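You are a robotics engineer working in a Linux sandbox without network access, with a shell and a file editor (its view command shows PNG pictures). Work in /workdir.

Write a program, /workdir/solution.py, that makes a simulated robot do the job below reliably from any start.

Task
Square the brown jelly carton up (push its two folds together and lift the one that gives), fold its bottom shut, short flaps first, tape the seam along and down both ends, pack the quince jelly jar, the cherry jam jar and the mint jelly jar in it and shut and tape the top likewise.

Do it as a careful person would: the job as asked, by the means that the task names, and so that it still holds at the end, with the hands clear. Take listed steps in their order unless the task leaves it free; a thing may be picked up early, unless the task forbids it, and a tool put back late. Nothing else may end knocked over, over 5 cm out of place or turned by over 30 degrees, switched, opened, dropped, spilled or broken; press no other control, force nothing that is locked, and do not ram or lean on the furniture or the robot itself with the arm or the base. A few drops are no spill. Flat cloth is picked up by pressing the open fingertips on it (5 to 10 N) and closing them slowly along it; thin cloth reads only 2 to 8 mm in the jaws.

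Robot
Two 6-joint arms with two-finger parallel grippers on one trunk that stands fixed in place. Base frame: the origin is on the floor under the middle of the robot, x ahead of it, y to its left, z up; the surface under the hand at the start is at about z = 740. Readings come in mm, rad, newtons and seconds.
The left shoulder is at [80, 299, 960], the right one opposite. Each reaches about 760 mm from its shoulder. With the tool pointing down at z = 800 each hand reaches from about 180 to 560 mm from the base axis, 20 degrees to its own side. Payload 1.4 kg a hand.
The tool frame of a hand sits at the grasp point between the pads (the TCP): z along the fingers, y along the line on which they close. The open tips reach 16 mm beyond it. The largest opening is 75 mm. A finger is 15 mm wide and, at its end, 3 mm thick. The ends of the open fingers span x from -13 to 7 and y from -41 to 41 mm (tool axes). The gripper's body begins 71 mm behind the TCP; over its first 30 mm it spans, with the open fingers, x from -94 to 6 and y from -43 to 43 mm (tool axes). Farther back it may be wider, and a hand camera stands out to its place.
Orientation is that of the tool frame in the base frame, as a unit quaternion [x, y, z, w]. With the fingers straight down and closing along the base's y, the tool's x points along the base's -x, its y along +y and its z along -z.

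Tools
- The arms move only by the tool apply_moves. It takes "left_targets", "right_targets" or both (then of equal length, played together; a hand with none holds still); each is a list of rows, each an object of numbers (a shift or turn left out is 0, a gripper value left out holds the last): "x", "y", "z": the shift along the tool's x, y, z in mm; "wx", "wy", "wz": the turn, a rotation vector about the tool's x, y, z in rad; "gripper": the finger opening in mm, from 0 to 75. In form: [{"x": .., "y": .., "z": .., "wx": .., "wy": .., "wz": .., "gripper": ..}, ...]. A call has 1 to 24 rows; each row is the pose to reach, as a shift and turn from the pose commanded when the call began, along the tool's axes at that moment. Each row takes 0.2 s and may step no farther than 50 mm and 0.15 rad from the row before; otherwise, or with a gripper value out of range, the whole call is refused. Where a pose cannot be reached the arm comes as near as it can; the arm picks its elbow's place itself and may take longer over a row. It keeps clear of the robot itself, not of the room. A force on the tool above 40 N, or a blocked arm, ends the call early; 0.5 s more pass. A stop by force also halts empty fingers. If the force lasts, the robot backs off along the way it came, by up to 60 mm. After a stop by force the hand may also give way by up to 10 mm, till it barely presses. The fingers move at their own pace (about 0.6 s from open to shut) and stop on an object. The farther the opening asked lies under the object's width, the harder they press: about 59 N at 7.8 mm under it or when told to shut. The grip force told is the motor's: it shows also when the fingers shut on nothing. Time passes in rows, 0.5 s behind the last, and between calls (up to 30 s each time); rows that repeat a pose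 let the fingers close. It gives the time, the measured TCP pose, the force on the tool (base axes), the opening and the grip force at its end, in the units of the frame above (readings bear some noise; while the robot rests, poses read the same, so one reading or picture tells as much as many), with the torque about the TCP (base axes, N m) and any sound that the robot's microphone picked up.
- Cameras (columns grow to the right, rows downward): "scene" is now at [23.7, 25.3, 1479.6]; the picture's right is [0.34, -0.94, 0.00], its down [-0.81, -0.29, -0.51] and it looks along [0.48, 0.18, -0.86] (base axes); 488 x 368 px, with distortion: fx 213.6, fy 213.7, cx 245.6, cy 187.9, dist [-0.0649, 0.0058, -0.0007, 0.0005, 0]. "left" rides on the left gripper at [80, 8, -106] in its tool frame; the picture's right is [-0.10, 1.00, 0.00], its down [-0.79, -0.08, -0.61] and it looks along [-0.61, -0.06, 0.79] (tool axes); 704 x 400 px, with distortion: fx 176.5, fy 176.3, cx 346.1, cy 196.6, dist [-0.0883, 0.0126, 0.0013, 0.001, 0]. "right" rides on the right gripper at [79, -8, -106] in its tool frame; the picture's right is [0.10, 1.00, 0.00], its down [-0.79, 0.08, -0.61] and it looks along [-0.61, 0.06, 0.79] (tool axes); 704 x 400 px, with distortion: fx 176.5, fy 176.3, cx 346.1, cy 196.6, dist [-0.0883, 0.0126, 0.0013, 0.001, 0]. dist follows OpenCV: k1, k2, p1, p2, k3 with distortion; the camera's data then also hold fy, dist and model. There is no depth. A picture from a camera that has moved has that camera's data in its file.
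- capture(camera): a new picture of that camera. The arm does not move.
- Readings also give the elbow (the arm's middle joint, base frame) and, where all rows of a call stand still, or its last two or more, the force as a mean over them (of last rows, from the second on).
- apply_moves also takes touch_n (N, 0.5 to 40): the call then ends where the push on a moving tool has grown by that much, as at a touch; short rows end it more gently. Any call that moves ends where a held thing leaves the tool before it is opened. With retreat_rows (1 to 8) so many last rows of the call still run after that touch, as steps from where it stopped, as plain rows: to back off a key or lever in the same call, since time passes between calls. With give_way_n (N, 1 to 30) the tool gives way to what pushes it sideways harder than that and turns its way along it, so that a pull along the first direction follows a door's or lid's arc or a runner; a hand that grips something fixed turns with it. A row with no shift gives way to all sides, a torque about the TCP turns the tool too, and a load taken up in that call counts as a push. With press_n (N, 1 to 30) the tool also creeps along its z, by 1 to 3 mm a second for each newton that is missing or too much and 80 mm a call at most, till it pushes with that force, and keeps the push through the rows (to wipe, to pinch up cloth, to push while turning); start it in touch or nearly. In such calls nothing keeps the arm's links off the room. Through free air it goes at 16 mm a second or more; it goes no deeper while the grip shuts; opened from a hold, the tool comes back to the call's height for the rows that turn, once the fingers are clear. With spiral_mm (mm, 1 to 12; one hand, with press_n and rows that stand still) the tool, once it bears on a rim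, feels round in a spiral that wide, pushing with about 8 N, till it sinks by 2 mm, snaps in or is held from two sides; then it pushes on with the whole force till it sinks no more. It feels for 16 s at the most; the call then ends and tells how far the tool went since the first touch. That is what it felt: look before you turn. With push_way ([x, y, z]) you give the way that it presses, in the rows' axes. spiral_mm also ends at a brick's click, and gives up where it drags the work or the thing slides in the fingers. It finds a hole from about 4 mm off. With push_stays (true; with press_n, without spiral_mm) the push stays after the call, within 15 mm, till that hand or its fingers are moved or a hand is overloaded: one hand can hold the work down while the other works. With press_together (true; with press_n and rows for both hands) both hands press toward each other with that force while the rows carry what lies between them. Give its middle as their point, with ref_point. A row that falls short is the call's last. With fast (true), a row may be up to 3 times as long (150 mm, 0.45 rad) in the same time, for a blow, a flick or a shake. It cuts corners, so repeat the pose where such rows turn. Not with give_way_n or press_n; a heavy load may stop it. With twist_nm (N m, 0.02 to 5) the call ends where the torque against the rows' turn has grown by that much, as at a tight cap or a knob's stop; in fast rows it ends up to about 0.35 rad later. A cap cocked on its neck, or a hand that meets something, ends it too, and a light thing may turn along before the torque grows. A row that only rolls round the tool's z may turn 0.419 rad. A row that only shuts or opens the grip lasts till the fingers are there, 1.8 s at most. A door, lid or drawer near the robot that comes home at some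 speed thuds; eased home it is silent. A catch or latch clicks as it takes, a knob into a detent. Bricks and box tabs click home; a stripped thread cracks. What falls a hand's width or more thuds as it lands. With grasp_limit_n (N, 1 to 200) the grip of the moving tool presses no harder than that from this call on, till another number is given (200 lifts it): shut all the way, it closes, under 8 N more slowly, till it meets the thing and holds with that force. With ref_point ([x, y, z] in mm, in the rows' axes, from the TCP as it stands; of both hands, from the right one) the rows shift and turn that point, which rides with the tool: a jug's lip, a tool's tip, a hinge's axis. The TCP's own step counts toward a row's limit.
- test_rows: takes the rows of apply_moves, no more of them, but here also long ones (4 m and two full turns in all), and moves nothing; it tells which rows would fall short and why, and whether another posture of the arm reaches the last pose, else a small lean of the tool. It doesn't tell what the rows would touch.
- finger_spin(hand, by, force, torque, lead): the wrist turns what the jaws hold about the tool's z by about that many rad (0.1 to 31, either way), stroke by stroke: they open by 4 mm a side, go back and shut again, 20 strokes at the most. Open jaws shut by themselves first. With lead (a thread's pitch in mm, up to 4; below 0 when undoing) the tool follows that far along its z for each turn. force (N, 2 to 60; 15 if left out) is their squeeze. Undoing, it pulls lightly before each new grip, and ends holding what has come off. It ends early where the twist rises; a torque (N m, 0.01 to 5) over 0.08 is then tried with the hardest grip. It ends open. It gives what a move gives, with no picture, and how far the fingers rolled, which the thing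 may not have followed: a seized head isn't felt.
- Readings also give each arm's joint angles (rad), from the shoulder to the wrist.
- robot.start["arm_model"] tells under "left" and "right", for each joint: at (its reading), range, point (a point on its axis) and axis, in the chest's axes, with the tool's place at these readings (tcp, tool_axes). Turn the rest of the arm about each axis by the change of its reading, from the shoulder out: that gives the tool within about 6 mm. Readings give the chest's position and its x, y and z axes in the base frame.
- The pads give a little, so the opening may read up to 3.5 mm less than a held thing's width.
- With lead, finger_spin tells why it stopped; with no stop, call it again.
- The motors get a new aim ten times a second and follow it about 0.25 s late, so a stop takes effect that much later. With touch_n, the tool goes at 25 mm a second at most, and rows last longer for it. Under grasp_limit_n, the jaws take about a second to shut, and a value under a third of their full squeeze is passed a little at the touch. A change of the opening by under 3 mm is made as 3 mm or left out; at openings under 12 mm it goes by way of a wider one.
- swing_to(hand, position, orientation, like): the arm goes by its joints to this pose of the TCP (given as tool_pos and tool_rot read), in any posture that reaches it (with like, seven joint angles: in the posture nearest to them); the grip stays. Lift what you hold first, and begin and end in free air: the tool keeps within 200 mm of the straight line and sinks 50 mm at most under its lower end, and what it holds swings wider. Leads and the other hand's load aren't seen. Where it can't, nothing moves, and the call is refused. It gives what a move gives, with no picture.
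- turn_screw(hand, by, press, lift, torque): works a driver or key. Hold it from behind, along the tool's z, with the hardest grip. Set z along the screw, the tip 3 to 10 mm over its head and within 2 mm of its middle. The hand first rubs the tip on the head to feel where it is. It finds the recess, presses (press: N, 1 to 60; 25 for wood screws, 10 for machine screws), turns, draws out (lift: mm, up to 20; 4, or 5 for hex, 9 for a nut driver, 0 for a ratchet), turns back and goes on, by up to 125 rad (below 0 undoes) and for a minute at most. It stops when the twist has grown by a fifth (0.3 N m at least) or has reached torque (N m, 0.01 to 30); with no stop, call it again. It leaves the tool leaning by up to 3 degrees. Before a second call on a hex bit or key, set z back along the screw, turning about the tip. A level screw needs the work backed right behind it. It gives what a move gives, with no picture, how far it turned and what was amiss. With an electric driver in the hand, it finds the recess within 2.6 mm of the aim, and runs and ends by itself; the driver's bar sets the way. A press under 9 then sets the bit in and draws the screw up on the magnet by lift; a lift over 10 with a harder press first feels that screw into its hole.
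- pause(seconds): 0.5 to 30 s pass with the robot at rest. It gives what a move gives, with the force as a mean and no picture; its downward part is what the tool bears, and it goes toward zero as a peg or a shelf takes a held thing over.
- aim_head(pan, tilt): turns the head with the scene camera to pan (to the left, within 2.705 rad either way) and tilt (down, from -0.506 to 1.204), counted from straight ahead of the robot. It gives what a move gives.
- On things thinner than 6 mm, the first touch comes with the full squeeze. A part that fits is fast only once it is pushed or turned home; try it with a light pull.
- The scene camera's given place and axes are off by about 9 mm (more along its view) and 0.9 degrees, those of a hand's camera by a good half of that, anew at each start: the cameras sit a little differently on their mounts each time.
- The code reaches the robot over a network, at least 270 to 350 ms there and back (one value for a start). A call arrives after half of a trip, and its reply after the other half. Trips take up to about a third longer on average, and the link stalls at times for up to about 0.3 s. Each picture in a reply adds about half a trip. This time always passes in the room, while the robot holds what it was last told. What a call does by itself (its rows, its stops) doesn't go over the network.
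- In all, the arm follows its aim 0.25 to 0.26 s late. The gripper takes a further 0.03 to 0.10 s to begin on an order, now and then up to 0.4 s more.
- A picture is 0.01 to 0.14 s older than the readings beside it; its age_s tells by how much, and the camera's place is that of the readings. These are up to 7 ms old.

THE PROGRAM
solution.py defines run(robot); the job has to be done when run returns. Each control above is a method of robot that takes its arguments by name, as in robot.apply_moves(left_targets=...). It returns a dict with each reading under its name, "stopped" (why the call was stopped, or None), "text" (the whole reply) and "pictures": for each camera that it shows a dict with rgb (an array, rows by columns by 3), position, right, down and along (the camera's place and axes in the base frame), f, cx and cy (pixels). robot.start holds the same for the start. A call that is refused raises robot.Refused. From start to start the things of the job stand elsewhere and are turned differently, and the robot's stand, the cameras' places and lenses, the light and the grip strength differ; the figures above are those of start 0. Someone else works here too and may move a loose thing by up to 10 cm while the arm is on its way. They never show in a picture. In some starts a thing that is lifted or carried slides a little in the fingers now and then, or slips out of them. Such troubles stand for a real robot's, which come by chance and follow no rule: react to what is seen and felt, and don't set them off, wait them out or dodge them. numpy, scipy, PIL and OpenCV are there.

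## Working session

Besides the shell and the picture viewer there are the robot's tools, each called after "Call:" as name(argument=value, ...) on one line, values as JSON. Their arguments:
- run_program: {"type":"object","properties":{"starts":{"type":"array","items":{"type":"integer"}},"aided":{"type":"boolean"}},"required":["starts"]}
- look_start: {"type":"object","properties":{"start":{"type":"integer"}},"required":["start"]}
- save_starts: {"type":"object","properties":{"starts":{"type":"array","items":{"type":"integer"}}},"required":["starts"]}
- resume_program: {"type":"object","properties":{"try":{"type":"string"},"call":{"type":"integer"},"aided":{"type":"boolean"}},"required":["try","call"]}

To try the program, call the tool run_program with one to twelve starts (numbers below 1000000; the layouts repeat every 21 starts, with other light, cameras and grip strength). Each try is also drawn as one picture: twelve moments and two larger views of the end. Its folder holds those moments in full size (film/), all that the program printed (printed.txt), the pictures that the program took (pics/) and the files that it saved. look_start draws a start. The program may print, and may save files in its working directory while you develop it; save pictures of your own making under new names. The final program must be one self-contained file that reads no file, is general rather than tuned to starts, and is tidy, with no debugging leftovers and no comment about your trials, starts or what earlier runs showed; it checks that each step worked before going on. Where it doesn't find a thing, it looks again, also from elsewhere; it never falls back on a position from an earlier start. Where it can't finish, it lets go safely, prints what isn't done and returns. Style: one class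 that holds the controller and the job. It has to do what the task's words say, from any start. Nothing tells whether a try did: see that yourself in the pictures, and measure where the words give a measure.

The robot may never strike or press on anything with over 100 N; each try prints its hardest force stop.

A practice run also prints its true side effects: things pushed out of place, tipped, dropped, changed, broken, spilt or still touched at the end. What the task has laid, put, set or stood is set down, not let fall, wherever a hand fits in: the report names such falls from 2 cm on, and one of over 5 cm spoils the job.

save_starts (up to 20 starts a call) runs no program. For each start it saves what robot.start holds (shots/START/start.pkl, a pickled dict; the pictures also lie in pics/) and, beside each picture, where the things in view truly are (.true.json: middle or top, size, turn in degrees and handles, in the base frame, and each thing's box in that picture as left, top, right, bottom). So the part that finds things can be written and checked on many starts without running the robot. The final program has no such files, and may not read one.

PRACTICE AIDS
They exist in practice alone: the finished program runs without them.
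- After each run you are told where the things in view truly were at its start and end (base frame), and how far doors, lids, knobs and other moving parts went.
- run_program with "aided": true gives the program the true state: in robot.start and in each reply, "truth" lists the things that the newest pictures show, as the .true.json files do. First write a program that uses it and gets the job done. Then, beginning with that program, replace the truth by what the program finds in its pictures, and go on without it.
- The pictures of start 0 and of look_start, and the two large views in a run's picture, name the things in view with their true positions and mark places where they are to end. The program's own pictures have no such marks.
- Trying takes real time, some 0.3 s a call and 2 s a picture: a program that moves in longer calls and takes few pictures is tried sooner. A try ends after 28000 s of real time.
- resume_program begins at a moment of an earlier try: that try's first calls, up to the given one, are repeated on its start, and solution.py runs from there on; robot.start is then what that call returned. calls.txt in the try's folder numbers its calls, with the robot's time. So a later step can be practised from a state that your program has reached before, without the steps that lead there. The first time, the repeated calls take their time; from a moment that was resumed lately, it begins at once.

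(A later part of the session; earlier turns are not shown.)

```bash
cd /workdir && wc -l src/*.py && cat build.sh && cat src/a_geometry.py
```

```text
  286 src/a_geometry.py
  376 src/b_vision.py
  100 src/c_ways.py
  509 src/d_job.py
  647 src/e_steps.py
 1918 total
#!/bin/bash
# build.sh final | build.sh dev "LAST=5; RESUME=('063_start6',3); VERBOSE=(6,)"
cd /workdir; cat src/a_geometry.py src/b_vision.py src/c_ways.py src/d_job.py src/e_steps.py > solution.py
if [ "$1" = dev ]; then cat dev/hook.py >> solution.py; echo "LAST=99; RESUME=None; VERBOSE=(); $2" >> solution.py; fi
python3 -m py_compile solution.py; wc -l solution.py
"""Square up a flat carton, shut and tape its bottom, pack three jars in it, shut and tape its top.

Lengths are in mm, forces in N; joint angles are in rad and all other angles in degrees. The arms are soft, so
forces are made by commanding beyond the contact. Arms and cameras are calibrated on the carton's outline.
"""
from collections import namedtuple
from itertools import product
from types import SimpleNamespace

import cv2
import numpy as np
from scipy.ndimage import map_coordinates
from scipy.optimize import least_squares, linear_sum_assignment
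from scipy.sparse.csgraph import dijkstra
from scipy.spatial.transform import Rotation

EX, EY, UP = np.eye(3)
NONE = np.zeros(3)
TABLE = 740.0
HANDS = ('left', 'right')
SIDE = {'left': 1, 'right': -1}
OTHER = {'left': 'right', 'right': 'left'}


# ---------------------------------------------------------------- geometry

def vec(*parts):
    return np.array(parts, float)


def dot(a, b):
    return (a * b).sum(-1)


def norm(v):
    return np.sqrt(dot(v, v))


def unit(v):
    return v / np.maximum(norm(v), 1e-9)[..., None]


def cross(a, b):
    return a[..., [1, 2, 0]] * b[..., [2, 0, 1]] - a[..., [2, 0, 1]] * b[..., [1, 2, 0]]


def sin(deg):
    return np.sin(np.radians(deg))


def cos(deg):
    return np.cos(np.radians(deg))


def wrap(deg, period=360):
    return (deg + period / 2) % period - period / 2


def heading(deg):
    return np.stack([cos(deg), sin(deg), 0 * deg], -1)


def bearing(v):
    return np.degrees(np.arctan2(v[..., 1], v[..., 0]))


def level(p, z):
    """The point at height z above or below p."""
    return vec(p[0], p[1], z)


def lean(toward, deg):
    """A downward direction that leans toward a level one."""
    return toward * sin(deg) - UP * cos(deg)


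def rodrigues(rad):
    return Rotation.from_rotvec(rad).as_matrix()


def turn(axis, deg):
    return rodrigues(axis * np.radians(deg))


def rotvec(R):
    return Rotation.from_matrix(R).as_rotvec()


def frame(z, y):
    """Tool axes with the fingers along z, closing as nearly along y as can be."""
    y = unit(y - z * dot(y, z))
    return np.column_stack([cross(y, z), y, z])


def angle_between(R, S):
    return np.arccos(np.clip(((R * S).sum((-1, -2)) - 1) / 2, -1, 1))


def carried(R, local):
    return (R @ local[..., None])[..., 0]


# ---------------------------------------------------------------- arms

LOWER = vec(-2.583, -1.536, 0.035, -1.536, 0.035, -2.059)
UPPER = vec(3.019, 2.059, 3.054, 1.536, 3.107, 2.059)
UPPER_ARM, FOREARM, CRANK, WRIST = 264.0, np.hypot(245, 60), np.arctan2(60, 245), 74.0
STIFFNESS = vec(80, 80, 80, 10, 10, 10)                     # N m / rad, of the motors
GIVE = np.radians([0.06, 0.05, 0.045, 0.2, 0.3, 0.15])      # rad / N m, unseen by the motors
PLAY = np.radians([0, 0, 0, 0.15, 0.15, 0.15])
LINK_MASS = (1.4, 1.0, 0.45, 0.4, 0.7)
FOOT = {hand: vec(60, 300 * SIDE[hand], 900) for hand in HANDS}
TIP, TIP_CORNER = vec(0, 0, 15), 2.3     # the fingertips, and how much lower their corner is when they lean

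# A pose of the TCP, the opening, and the force that the hand is to exert at a point given in its own axes.
Way = namedtuple('Way', 'p R grip force point', defaults=(None, NONE, TIP))


def chain(hand, q):
    """TCP, tool axes, and a point on and the direction of each joint's axis."""
    s = SIDE[hand]
    out = heading(np.degrees(-s * q[..., 0]))
    across = cross(UP, out)

    def along(pitch):
        return np.sin(pitch)[..., None] * out + np.cos(pitch)[..., None] * UP

    shoulder = FOOT[hand] + 60.1 * UP + 20 * out
    elbow = shoulder + UPPER_ARM * along(q[..., 1])
    knuckle = elbow + FOREARM * along(q[..., 1] + q[..., 2] - CRANK)
    link = along(q[..., 1:4].sum(-1))
    wrist = knuckle + WRIST * link
    yaw, roll = s * (q[..., 4:5] - np.pi / 2), -s * q[..., 5:6]
    z = link * np.cos(yaw) + across * np.sin(yaw)
    x0 = cross(across, link)
    x = x0 * np.cos(roll) + cross(z, x0) * np.sin(roll)
    points = np.stack([FOOT[hand] + 0 * out, shoulder, elbow, knuckle, wrist, wrist], -2)
    axes = np.stack([0 * out - s * UP, across, across, across, -s * x0, -s * z], -2)
    return wrist + 166.2 * z + 44.2 * x, np.stack([x, cross(z, x), z], -1), points, axes


def solve(hand, p, R):
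    """Joint angles for a TCP pose, and their least margin to a limit (negative when out of reach)."""
    s, x, z = SIDE[hand], R[..., 0], R[..., 2]
    wrist = p - 166.2 * z - 44.2 * x - FOOT[hand] - 60.1 * UP
    out = heading(bearing(wrist))
    across = cross(UP, out)
    pitch = np.arctan2(dot(z, out), z[..., 2]) % (2 * np.pi)
    a, b = dot(wrist, out) - 20 - WRIST * np.sin(pitch), wrist[..., 2] - WRIST * np.cos(pitch)
    bend = np.arccos(np.clip((a * a + b * b - UPPER_ARM ** 2 - FOREARM ** 2) / (2 * UPPER_ARM * FOREARM), -1, 1))
    lift = np.arctan2(a, b) - np.arctan2(FOREARM * np.sin(bend), UPPER_ARM + FOREARM * np.cos(bend))
    x0 = np.cos(pitch)[..., None] * out - np.sin(pitch)[..., None] * UP
    q = np.stack([-s * np.radians(bearing(wrist)), lift, bend + CRANK, pitch - lift - bend - CRANK,
                  np.pi / 2 + s * np.arcsin(np.clip(dot(z, across), -1, 1)),
                  -s * np.arctan2(dot(x, cross(z, x0)), dot(x, x0))], -1)
    stretch = (UPPER_ARM + FOREARM - np.hypot(a, b)) / 100
    return q, np.minimum(np.minimum(q - LOWER, UPPER - q).min(-1), stretch)


def torques(hand, q, loads, own_weight=False):
    """Joint torques of forces on the hand, given as (point in tool axes, force)."""
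    p, R, points, axes = chain(hand, q)
    pulls = [(6, p + carried(R, point), force) for point, force in loads]
    if own_weight:
        middles = [(points[..., k, :] + points[..., k + 1, :]) / 2 for k in range(1, 5)]
        middles.append(points[..., 5, :] + 70 * R[..., 2])
        pulls += [(k + 2, at, -9.81 * mass * UP) for k, (at, mass) in enumerate(zip(middles, LINK_MASS))]
    return sum((np.arange(6) < n) * dot(axes, cross(at[..., None, :] - points, force[..., None, :]))
               for n, at, force in pulls) / 1000


def sag(hand, q, loads):
    torque = torques(hand, q, loads, own_weight=True)
    return GIVE * torque + PLAY * np.tanh(torque / 0.05)


def true_chain(hand, errors, q, loads=()):
    """Like chain, for the real arm: errors holds its joint offsets and its foot's shift and turn."""
    p, R, points, axes = chain(hand, q + errors[:6] + sag(hand, q, loads))
    tilt, foot = rodrigues(errors[9:12]), FOOT[hand]
    shift = foot + errors[6:9]
    return (p - foot) @ tilt.T + shift, tilt @ R, (points - foot) @ tilt.T + shift, axes @ tilt.T


def true_solve(hand, errors, p, R, loads=()):
    """The joint readings at which the real arm has this pose, and their margin."""
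    tilt, foot = rodrigues(errors[9:12]), FOOT[hand]
    q, margin = solve(hand, (p - foot - errors[6:9]) @ tilt + foot, tilt.T @ R)
    read = q - errors[:6] - sag(hand, q, loads)
    return read, np.minimum(np.minimum(read - LOWER, UPPER - read).min(-1), margin + 0.05 * (margin > 0))


def arm_balls(links, opening, held=()):
    """Centres and radii of balls that cover the hand, what it holds and the arm."""
    p, R, points, _ = links
    gap = opening / 2
    local = [(-3, s * gap, 7, 10) for s in (1, -1)] + [(-13, s * gap, -16, 20) for s in (1, -1)]
    local += [(-28, s * gap * 0.6, -44, 34) for s in (1, -1)] + [(-12, s * (gap * 0.8 + 6), -62, 22) for s in (1, -1)]
    local += [(-44, 0, -88, 60), (-44, 0, -130, 45), (40, 0, -104, 16), (80, 0, -106, 24), *held]
    local = np.array(local, float)
    joints = [(4, 4, 0, 50), (3, 3, 0, 55), (2, 3, 0.66, 50), (2, 3, 0.33, 55), (2, 2, 0, 65), (1, 2, 0.66, 50),
              (1, 2, 0.33, 50), (1, 1, 0, 60)]
    limbs = np.stack([(1 - k) * points[..., a, :] + k * points[..., b, :] for a, b, k, _ in joints], -2)
    centres = np.concatenate([p[..., None, :] + carried(R[..., None, :, :], local[:, :3]), limbs], -2)
    return centres, np.r_[local[:, 3], [joint[3] for joint in joints]]


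# ---------------------------------------------------------------- the carton

HALF_LENGTH, HALF_WIDTH = 111.5, 76.5       # to the walls' middles
LONG_HINGE, SHORT_HINGE, FLAP = 50.5, 46.75, 76.0
# Its own axes (along the long walls, toward the upper flaps, across) in each stance, and its middle's height.
STANCES = {'lying': (np.eye(3), None), 'stilted': (turn(EX, 90), TABLE + 126.3),
           'upright': (turn(EX, 90), TABLE + 52.2), 'on end': (turn(EY, 90), TABLE + 113)}
# Its state: x, y, heading, angle between the walls, four lower and four upper flaps (long, short, long, short).
WALL_ANGLE, LOWER_FLAPS, UPPER_FLAPS = 3, slice(4, 8), slice(8, 12)
FLAT, TOP_LAYER = 2, [2, 3, 6, 7, 10, 11]   # the walls' angle, and the panels that show, while it lies flat


def carton_middle(stance, state):
    return level(state, STANCES[stance][1] or TABLE + 3.8 + 75 * sin(state[WALL_ANGLE]))


def carton_panels(stance, state):
    """Four walls, four lower and four upper flaps, each as a corner and two edges of its middle surface."""
    slant = vec(cos(state[WALL_ANGLE]), 0, sin(state[WALL_ANGLE]))
    edges = np.array([220 * EX, 150 * slant, -220 * EX, -150 * slant])
    corners = np.cumsum(edges, 0) - edges - 110 * EX - 75 * slant
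    run, hinge = unit(edges), np.tile([LONG_HINGE, SHORT_HINGE], 2)[:, None] * EY
    inward = cross(run, EY)
    panels = [np.stack([corners - 1.5 * inward - hinge, edges, 2 * hinge], 1)]
    for s, angle in ((-1, state[LOWER_FLAPS, None]), (1, state[UPPER_FLAPS, None])):
        way, outer = s * EY * cos(angle) + inward * sin(angle), s * EY * sin(angle) - inward * cos(angle)
        root = corners + s * hinge + 3 * run + 1.5 * (outer - s * EY * sin(angle))
        panels.append(np.stack([root, edges - 6 * run, FLAP * way], 1))
    panels = np.concatenate(panels) @ (turn(UP, state[2]) @ STANCES[stance][0]).T
    panels[:, 0] += carton_middle(stance, state)
    return panels


def sheared(state, angle):
    """A lying carton's state if its walls are turned to this angle and the lowest stays put."""
    shift = 75 * (cos(angle) - cos(state[WALL_ANGLE])) * heading(state[2])
    return np.r_[state[:3] + shift, angle, state[4:]]


def panel_corners(panels):
    return panels[:, None, 0] + vec([0, 0], [1, 0], [1, 1], [0, 1]) @ panels[:, 1:]


def hits(panels, eye, rays):
    """How far along each ray, in its own lengths, each panel lies."""
    corner, a, b = panels.transpose(1, 0, 2)
    normal = cross(a, b)
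    with np.errstate(all='ignore'):
        t = dot(corner - eye, normal) / (rays @ normal.T)
        u, v = ((dot(eye - corner, e) + t * (rays @ e.T)) / dot(e, e) for e in (a, b))
    return np.where((t > 0) & (u >= 0) & (u <= 1) & (v >= 0) & (v <= 1), t, np.inf)


def panel_distance(panels, points):
    offset = points[..., None, :] - panels[:, 0]
    for edge in (panels[:, 1], panels[:, 2]):
        offset = offset - np.clip(dot(offset, edge) / dot(edge, edge), 0, 1)[..., None] * edge
    return norm(offset).min(-1)


# Points round every panel: its number, the place on it, and the outward direction, both in its two edges.
RIM = np.array([(k, *place, *outward) for k in range(12) for side in (0, 1)
                for count, flip in ((15 if k % 2 else 22, 1), (9, -1)) for t in (np.arange(count) + 0.5) / count
                for place, outward in [((t, side)[::flip], (0, 2 * side - 1)[::flip])]])


# ---------------------------------------------------------------- jars and tape gun

JAR_TOP, LID_RADIUS, JAR_WEIGHT = TABLE + 72, 25.5, 2.5
# The gun's own axes: x from the handle to the head, y toward the roll, z along the roll's axle.
GUN_HEIGHT, GUN_WEIGHT = TABLE + 29, 4.7
HANDLE, HUB, ROLLER, GUN_BALANCE = vec(-90, -17.5, 0), vec(35, 9, 24), vec(141.5, -50.5, 0), vec(14, 3, 0)
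GUN_BALLS = vec(*[(35 + 26 * cos(a), 9 + 26 * sin(a), 0, 30) for a in range(0, 360, 60)], (100, -25, 0, 30),
                (135, -45, 0, 28), (-25, 8, 0, 28), *[(x, -17.5, 0, 20) for x in (-50, -80, -110, -138)])


def lying_axes(yaw, side=1):
    """Axes of the gun as it lies on either side."""
    return turn(UP, yaw) * [1, side, side]
```

```bash
cd /workdir && cat src/b_vision.py
```

```text
# ---------------------------------------------------------------- pictures

def make_view(picture):
    """A picture's camera, and its colours as log ratios that are zero on the grey table."""
    rgb = cv2.GaussianBlur(picture['rgb'].astype(np.float32), (0, 0), 0.6) + 2
    red, green, blue = np.log(rgb).transpose(2, 0, 1)
    warm, lime, light = red - blue, green - (red + blue) / 2, rgb.mean(2)
    grey = (light > 60) & (rgb.max(2) < 245) & (np.abs(warm) < 0.4)
    cast = np.percentile(warm[grey], 25) if grey.any() else 0
    table = grey & (warm <= cast + 0.05)
    tint, shade = (np.median(lime[table]), np.median(light[table])) if table.any() else (0, 128)
    axes = np.column_stack([picture['right'], picture['down'], picture['along']])
    return SimpleNamespace(
        eye=np.array(picture['position'], float), axes=Rotation.from_matrix(axes).as_matrix(),
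        focal=vec(picture['f'], picture.get('fy', picture['f'])), centre=vec(picture['cx'], picture['cy']),
        dist=np.array(picture['dist'], float), light=np.log(light), table_light=float(np.log(shade)),
        warm=(warm - cast).astype(np.float32), lime=(lime - tint).astype(np.float32),
        brown=(rgb[..., 0] * np.exp(-cast) - rgb[..., 2]).astype(np.float32))


def distort(view, x):
    k1, k2, p1, p2, k3 = view.dist
    r2, a, b = dot(x, x)[..., None], x[..., :1], x[..., 1:]
    skew = np.concatenate([2 * p1 * a * b + p2 * (r2 + 2 * a * a), p1 * (r2 + 2 * b * b) + 2 * p2 * a * b], -1)
    return x * (1 + r2 * (k1 + r2 * (k2 + r2 * k3))) + skew


def project(view, points):
    local = (points - view.eye) @ view.axes
    depth = np.maximum(local[..., 2], 1e-3 + norm(local[..., :2]) / 3.5)
    return distort(view, local[..., :2] / depth[..., None]) * view.focal + view.centre


def in_picture(view, pixels, border=3):
    return ((pixels > border) & (pixels < np.array(view.light.shape[::-1]) - 1 - border)).all(-1)


def sample(image, pixels):
    return map_coordinates(image, np.moveaxis(pixels, -1, 0)[::-1], order=1, mode='nearest')


def in_sight(view, points, border=3):
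    """Whether the points are in the picture and not behind the robot's arms or stand."""
    centres, radii = view.balls
    rays, offsets = unit(points - view.eye), centres - view.eye
    depth = rays @ offsets.T
    hidden = (dot(offsets, offsets) - depth ** 2 < radii ** 2) & (depth > 0)
    hidden &= depth - radii < norm(points - view.eye)[..., None]
    share = np.clip((900 - points[..., 2]) / np.maximum(view.eye[2] - points[..., 2], 1), 0, 1)
    clear = points[..., 0] + share * (view.eye[0] - points[..., 0]) > 160
    return in_picture(view, project(view, points), border) & clear & ~hidden.any(-1)


def plan_view(middle, half, cell, z):
    """A square grid of points at height z."""
    steps = np.arange(-half, half + cell / 2, cell)
    return level(middle, z) + steps[:, None, None] * EX + steps[None, :, None] * EY


def peak(profiles):
    """The place of each row's maximum, between its samples, and its height."""
    rows, k = np.arange(len(profiles)), np.clip(profiles.argmax(1), 1, profiles.shape[1] - 2)
    before, at, after = (profiles[rows, k + d] for d in (-1, 0, 1))
    return k + np.clip((before - after) / np.minimum(2 * (before - 2 * at + after), -1e-6), -1, 1), profiles.max(1)


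def rim_points(panels, rim, lift):
    chosen = panels[rim[:, 0].astype(int)]
    normal = unit(cross(chosen[:, 1], chosen[:, 2]))
    return chosen[:, 0] + (rim[:, None, 1:3] @ chosen[:, 1:])[:, 0] + lift[:, None] * normal


def rim_edges(view, panels, rim):
    """Where rim points appear: lift to the face that shows, point, outward direction in space and in the picture."""
    chosen = panels[rim[:, 0].astype(int)]
    normal = unit(cross(chosen[:, 1], chosen[:, 2]))
    outward = unit((rim[:, None, 3:5] @ chosen[:, 1:])[:, 0])
    tangent = cross(normal, outward)
    beside = unit(cross(rim_points(panels, rim, np.zeros(len(rim))) - view.eye, tangent))
    beside *= np.sign(dot(beside, outward))[:, None]
    lift = 1.5 * np.sign(dot(view.eye - chosen[:, 0], normal))
    points = rim_points(panels, rim, lift)
    pixels = project(view, points)
    across = unit(project(view, points + tangent) - pixels)[:, ::-1] * [1, -1]
    return lift, points, beside, across * np.sign(dot(project(view, points + beside) - pixels, across))[:, None]


def match_outline(view, panels, reach):
    """The carton's outline points, and how many pixels farther out its brown ends near each (nan: nowhere)."""
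    lift, points, beside, across = rim_edges(view, panels, RIM)
    shown = TOP_LAYER if np.ptp(panels[:, 0, 2]) < 15 else np.arange(12)
    keep = in_sight(view, points, 6) & np.isin(RIM[:, 0], shown)
    for gap in (2, 9):
        keep &= np.isinf(hits(panels[shown], view.eye, points + gap * beside - view.eye).min(1))
    rim, lift, points, across = RIM[keep], lift[keep], points[keep], across[keep]
    if not len(rim):
        return rim, lift, points, across, np.zeros(0)
    steps = np.arange(-reach - 3, reach + 7.1, 0.5)
    line = project(view, points)[:, None] + steps[:, None] * across[:, None]
    warm, light, brown = (sample(image, line) for image in (view.warm, view.light, view.brown))
    grey = (warm < 0.28) & (light > np.log(45))
    ends = (warm[:, :-20] > 0.42) & (grey[:, 12:-8] | grey[:, 20:] & (shown is TOP_LAYER))
    place, height = peak(np.where(ends, brown[:, 4:-16] - brown[:, 8:-12], 0))
    return rim, lift, points, across, np.where(height > 6, steps[6] + place / 2, np.nan)


def brown_mask(view):
    return (view.warm > 0.42) & (view.lime < 0.17) & (view.lime > -0.12) & (view.light > np.log(25))


def silhouette(view, panels):
    mask = np.zeros(view.light.shape, np.uint8)
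    for quad in np.round(project(view, panel_corners(panels)) * 8).astype(np.int32):
        cv2.fillConvexPoly(mask, quad, 1, shift=3)
    return mask


def centroid(mask):
    moments = cv2.moments(mask, True)
    return vec(moments['m10'], moments['m01']) / max(moments['m00'], 1)


def carton_blob(view):
    """The largest brown patch over the working area."""
    mask = cv2.morphologyEx(brown_mask(view).astype(np.uint8), cv2.MORPH_CLOSE, np.ones((3, 3), np.uint8))
    count, labels = cv2.connectedComponents(cv2.morphologyEx(mask, cv2.MORPH_OPEN, np.ones((5, 5), np.uint8)))
    area = plan_view(vec(450, 0), 600, 10, TABLE + 30)[35:86]
    votes = np.bincount(np.round(sample(labels.astype(np.float32), project(view, area))).astype(int).ravel(),
                        minlength=count + 1)
    blob = (labels == 1 + votes[1:].argmax()).astype(np.uint8)
    outlines = cv2.findContours(blob, cv2.RETR_EXTERNAL, cv2.CHAIN_APPROX_SIMPLE)[0]
    return cv2.drawContours(blob, outlines, -1, 1, -1)


def overlay(view, blob, stance, state):
    """The state shifted so that its silhouette is centred on the blob, and how well the two then overlap."""
    state, target = state.copy(), centroid(blob)
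    for _ in range(3):
        mask = silhouette(view, carton_panels(stance, state))
        middle = carton_middle(stance, state)
        slope = (project(view, middle + np.eye(3)[:2]) - project(view, middle)).T
        shift = np.linalg.solve(slope, target - centroid(mask))
        if norm(shift) < 3:
            break
        state[:2] += np.clip(shift, -250, 250)
    return np.count_nonzero(mask & blob) / max(np.count_nonzero(mask | blob), 1), state


def slot_depth(view, state):
    """How dark the slots between the flaps are where a flat carton in this state has them on top."""
    along, across = heading(state[2]), heading(state[2] + 90)
    slots = level(state, TABLE + 11) - 35 * along + np.r_[-118:-58:5, 63:123:5][:, None, None] * across
    light = sample(view.light, project(view, slots + np.arange(-15, 16, 1.5)[:, None] * along))
    return np.median(np.median(light, 1) - light[:, 6:-6].min(1))


def flap_angle(view, stance, state, flap, least, most):
    """The angle of an upper flap at which its free edges best lie on edges that no other panel accounts for."""
    rim = RIM[(RIM[:, 0] == 8 + flap) & (RIM[:, 2] > 0.2)]
    angles, state, scores = np.arange(least, most + 1, 2.0), state.copy(), []
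    others = np.delete(carton_panels(stance, state), 8 + flap, 0)
    for state[8 + flap] in angles:
        _, points, beside, across = rim_edges(view, carton_panels(stance, state), rim)
        inner, outer = (hits(others, view.eye, points + gap * beside - view.eye) for gap in (-6, 6))
        behind = [np.where(np.isfinite(depths.min(1)), depths.argmin(1), -1) for depths in (inner, outer)]
        shown = in_sight(view, points) & (inner.min(1) > 0.99)
        line = project(view, points)[:, None] + vec(-1, 1)[:, None] * across[:, None]
        light, warm = sample(view.light, line), sample(view.warm, line)
        contrast = np.tanh((np.abs(np.diff(light)) + np.abs(np.diff(warm)))[:, 0] / 0.3) - 0.25
        scores.append((contrast * (behind[0] == behind[1]) - (warm[:, 0] < 0.2))[shown].sum())
    return angles[np.argmax(scores)]


def climb(score, start, steps):
    """A local maximum of score and its height, found by steps that are halved again and again."""
    best, top = start, score(start)
    for size in np.repeat([1, 1 / 2, 1 / 4, 1 / 8], [12, 4, 4, 4]):
        trials = best + size * np.r_[np.diag(steps), -np.diag(steps)]
        scores = [score(trial) for trial in trials]
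        if max(scores) > top:
            best, top = trials[np.argmax(scores)], max(scores)
    return best, top


def ramp(value, low, high):
    return np.clip((value - low) / (high - low), 0, 1).astype(np.float32)


def look_up(view, image, points):
    """The image at points in space, zero where they are out of sight."""
    return sample(image, project(view, points)) * in_sight(view, points)


def edge_strength(view, inside, outside):
    pixels = project(view, np.stack([inside, outside], -2))
    return np.mean(sum(np.diff(sample(image, pixels)) ** 2 for image in (view.light, view.warm, view.lime)) ** 0.4)


def slant(view, point):
    """How far from straight down the camera looks at a point, as a tangent."""
    return norm((point - view.eye)[:2]) / (view.eye[2] - point[2])


def find_jars(view, middle, half):
    """Standing jars near a place, by their gold or glaring lids, the clearest first."""
    bright, yellow = view.light - view.table_light, ramp(view.lime - 0.15 * view.warm, 0.03, 0.07)
    gold = yellow * np.maximum(ramp(view.warm - 1.3 * view.lime, 0, 0.1), ramp(bright, 0.1, 0.2))
    lid = np.maximum(gold, ramp(bright, 0.3, 0.45))
    grid, disc = plan_view(middle, half, 4, JAR_TOP), norm(plan_view(NONE, 24, 4, 0)) < 23
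    filled = cv2.filter2D(sample(lid, project(view, grid)), -1, disc / disc.sum())
    places, filled = grid[filled > 0.6], filled[filled > 0.6]
    if not len(places):
        return []
    away = bearing(places - view.eye)[:, None]
    spokes = heading(away + np.arange(-110, 111, 10))
    scores = (filled - sample(lid, project(view, places[:, None] + 37 * spokes)).mean(1)) * in_sight(view, places)
    jars = []
    while scores.max() > 0.45:
        k = scores.argmax()
        gap = 0.6 * norm(places[k] - view.eye) / view.focal[0]
        inside, outside = (LID_RADIUS - gap) * spokes[k], (LID_RADIUS + gap) * spokes[k]
        at = level(climb(lambda xy: edge_strength(view, level(xy, JAR_TOP) + inside, level(xy, JAR_TOP) + outside),
                         places[k, :2], vec(1, 1))[0], JAR_TOP)
        body = project(view, at - 26 * heading(away[k] + np.arange(-45, 46, 15)) - np.r_[22:66:6][:, None, None] * UP)
        green, orange = (np.percentile(sample(image, body), 70) for image in (view.lime, view.brown))
        jars.append(SimpleNamespace(at=at, score=scores[k], green=green, orange=orange, slant=slant(view, at), eye=view.eye))
        scores[norm(places - places[k]) < 48] = 0
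    return jars


def find_gun(view, middle, half):
    """The lying tape gun near a place, by its blue handle and hub and its roll; one find for each side that fits."""
    blue, orange = ramp(-view.warm, 0.1, 0.25), ramp(view.warm, 0.3, 0.45)
    patch = plan_view(NONE, 80, 5, 0).reshape(-1, 3)
    bar, hub, ring = patch[np.abs(patch[:, 1]) <= 35], patch[norm(patch) < 35], patch[np.abs(norm(patch) - 44) < 7]
    weight = np.clip(np.minimum(1.4 - np.abs(bar[:, 1]) / 18, 5 - np.abs(bar[:, 0]) / 14), -0.5, 1)
    weight /= weight.clip(0).sum()

    def score(pose, side):
        R = lying_axes(pose[2], side)
        handle = level(pose, GUN_HEIGHT)
        top = level(handle + R @ (HUB - HANDLE), GUN_HEIGHT + HUB[2])
        return (look_up(view, blue, handle + bar @ R.T) @ weight + 0.6 * look_up(view, blue, top + hub).mean()
                + 0.4 * look_up(view, orange - blue, top + ring).mean()) / 2

    grid = plan_view(middle, half, 6, GUN_HEIGHT)
    mask = (sample(blue, project(view, grid)) > 0.5) & in_picture(view, project(view, grid))
    _, labels, stats, _ = cv2.connectedComponentsWithStats(mask.astype(np.uint8))
    spots = [grid[labels == k].mean(0)[:2] for k in np.argsort(-stats[:, 4])[:6] if k and stats[k, 4] > 20]
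    guesses = [np.r_[spot, yaw] for spot in spots for yaw in range(0, 360, 15)]
    guns = []
    for side in (1, -1) if guesses else ():
        guess = max(guesses, key=lambda pose: score(pose, side))
        pose, height = climb(lambda pose: score(pose, side), guess, vec(6, 6, 3))
        axes = lying_axes(pose[2], side)
        guns.append(SimpleNamespace(at=level(pose, GUN_HEIGHT) - axes @ HANDLE, axes=axes, score=height))
    return [gun for gun in guns if gun.score > 0.58 and slant(view, gun.at) < 1.45]


def hub_shift(view, at, axes):
    """How far the held gun's hub is from where it should be, along the gun's axes."""
    spokes = heading(np.arange(0, 360, 10)) @ axes.T
    hub = at + axes @ HUB
    spokes = spokes[in_picture(view, project(view, hub + 40 * spokes), 8)]

    def score(shift, gap):
        inner, outer = (sample(view.warm, project(view, hub + axes @ shift + (36 + g) * spokes)) for g in (-gap, gap))
        return np.mean(np.tanh(outer / 0.3) - np.tanh(inner / 0.3))

    shift = NONE
    for gap in (9, 4, 1.5):
        shift, fit = climb(lambda shift: score(shift, gap), shift, np.full(3, gap / 3))
    return shift if fit > 0.8 else np.full(3, np.inf)


def taped(view, middle, along, across, span):
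    """The share of a stretch on the carton's face that differs in colour from the card on both sides of it."""
    points = middle + np.linspace(*span, 12)[:, None, None] * along + vec(-44, -8, 8, 44)[:, None] * across
    points = points[in_sight(view, points).all(1)]
    if len(points) < 6:
        return np.nan
    colours = np.stack([sample(image, project(view, points)) for image in (view.light, view.warm, view.lime)], -1)
    return np.mean(dot(colours[:, 1] - colours[:, 0], colours[:, 2] - colours[:, 3]) > 0.07 ** 2)


def bare_table(view, grid):
    """Which points of a plan view show the grey table."""
    pixels = project(view, grid)
    warm, lime, light = (sample(cv2.GaussianBlur(image, (0, 0), 1), pixels)
                         for image in (view.warm, view.lime, view.light - view.table_light))
    return (np.abs(warm) < 0.1) & (np.abs(lime) < 0.05) & (light > -0.6) & (light < 0.4) & in_sight(view, grid)


# ---------------------------------------------------------------- calibration

# One estimate holds each arm's errors with its camera's, those of the scene camera, and the carton's state.
PARTS = {'left': np.arange(18), 'right': 18 + np.arange(18), 'scene': 36 + np.arange(6)}
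CARTON = 42 + np.arange(12)
ARM_SPREAD = np.repeat([0.035, 5, 0.02, 1, 0.006], [6, 3, 3, 3, 3])
SPREAD = np.r_[ARM_SPREAD, ARM_SPREAD, 5, 5, 9, 0.01, 0.01, 0.01, np.zeros(12)]
JITTER = np.repeat([1.2, 0.005], 3)     # of a hand's camera from one picture to the next


def place_camera(view, estimate, jitter=np.zeros(6)):
    errors = estimate[PARTS[view.name]]
    p, R = view.told if view.name == 'scene' else true_chain(view.name, errors, view.q, view.loads)[:2]
    twist = rodrigues(errors[-3:] + jitter[3:])
    view.eye = p + R @ (TIP + twist @ (view.mount[0] - TIP) + errors[-6:-3] + jitter[:3])
    view.axes = R @ twist @ view.mount[1]


def camera_mount(views):
    """The place of a hand's camera in its tool's axes, from where the dark corners of the open fingers show."""
    view, light = views[0], np.mean([view.light for view in views], 0)
    view.eye, view.axes = view.mount
    corners, steps, seen = vec((5, 39, 14.5), (5, -39, 14.5)), np.arange(1.5, 8)[:, None], []
    for corner in corners:
        mirror, pixel = np.sign(corner), project(view, corner)
        edges = project(view, corner + mirror * [-1.5 * EY - steps * EX, EY + steps * vec(0, 0.5, -2)]) - pixel
        across = unit(edges[:, -1:] - edges[:, :1])[..., ::-1] * [1, -1]
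        across *= np.sign(dot(across, edges[:, -1:] - edges[::-1, -1:]))[..., None]

        def score(at):
            outer, inner = (sample(light, at[..., None, None, :] + edges + s * across) for s in (1, -1))
            return np.tanh(2 * (outer - inner)).mean((-1, -2))

        trials = pixel + vec(*product(range(-18, 19), repeat=2))
        seen.append(climb(score, trials[score(trials).argmax()], vec(0.5, 0.5))[0])

    def misses(eye):
        view.eye = eye
        return (project(view, corners) - seen).ravel()

    return least_squares(misses, view.eye).x, view.axes


def refine(view, stance, estimate, covariance):
    """Updates the estimate from the carton's outline. Also gives the share of the outline that then fits."""
    size = len(estimate)
    start = np.r_[estimate, np.zeros(6)]
    prior = np.diag(np.r_[np.zeros(size), (JITTER * (0.15 if view.name == 'scene' else 1)) ** 2])
    prior[:size, :size] = covariance
    spread = np.sqrt(np.diag(prior))
    active = [k for k in np.r_[PARTS[view.name], CARTON, size:size + 6] if spread[k] > 0]

    def panels_at(x):
        place_camera(view, x, x[size:])
        return carton_panels(stance, x[CARTON])

    def seen_at(x):
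        points = rim_points(panels_at(x), rim, lift)
        return dot(project(view, points), across)

    x, reach = start, 28
    for _ in range(7):
        rim, lift, _, across, offset = match_outline(view, panels_at(x), reach)
        found = np.isfinite(offset)
        if found.sum() < 20:
            return estimate, covariance, 0
        slopes, now = np.zeros((len(rim), size + 6)), seen_at(x)
        for k in active:
            slopes[:, k] = (seen_at(x + 0.01 * spread[k] * (np.arange(size + 6) == k)) - now) / (0.01 * spread[k])
        slopes, miss = slopes[found], offset[found]
        wanted, expected = miss + slopes @ (x - start), slopes @ prior @ slopes.T
        reach = min(reach, 2 + 3 * np.sqrt(np.median(np.diag(expected))))
        for scale in (reach / 2, reach / 4, reach / 6):
            noise = 0.4 ** 2 * max(1, found.sum() / 30) * (1 + (miss / max(scale, 0.6)) ** 2) * max(1, scale / 2)
            gain = np.linalg.solve(expected + np.diag(noise), slopes @ prior).T
            x = start + gain @ wanted
            miss = wanted - slopes @ (x - start)
        reach = max(3, round(reach * 0.6))
    panels_at(x)
    after = (prior - gain @ slopes @ prior)[:size, :size]
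    return x[:size], (after + after.T) / 2, np.count_nonzero(np.abs(miss) < 1.2) / len(rim)
```

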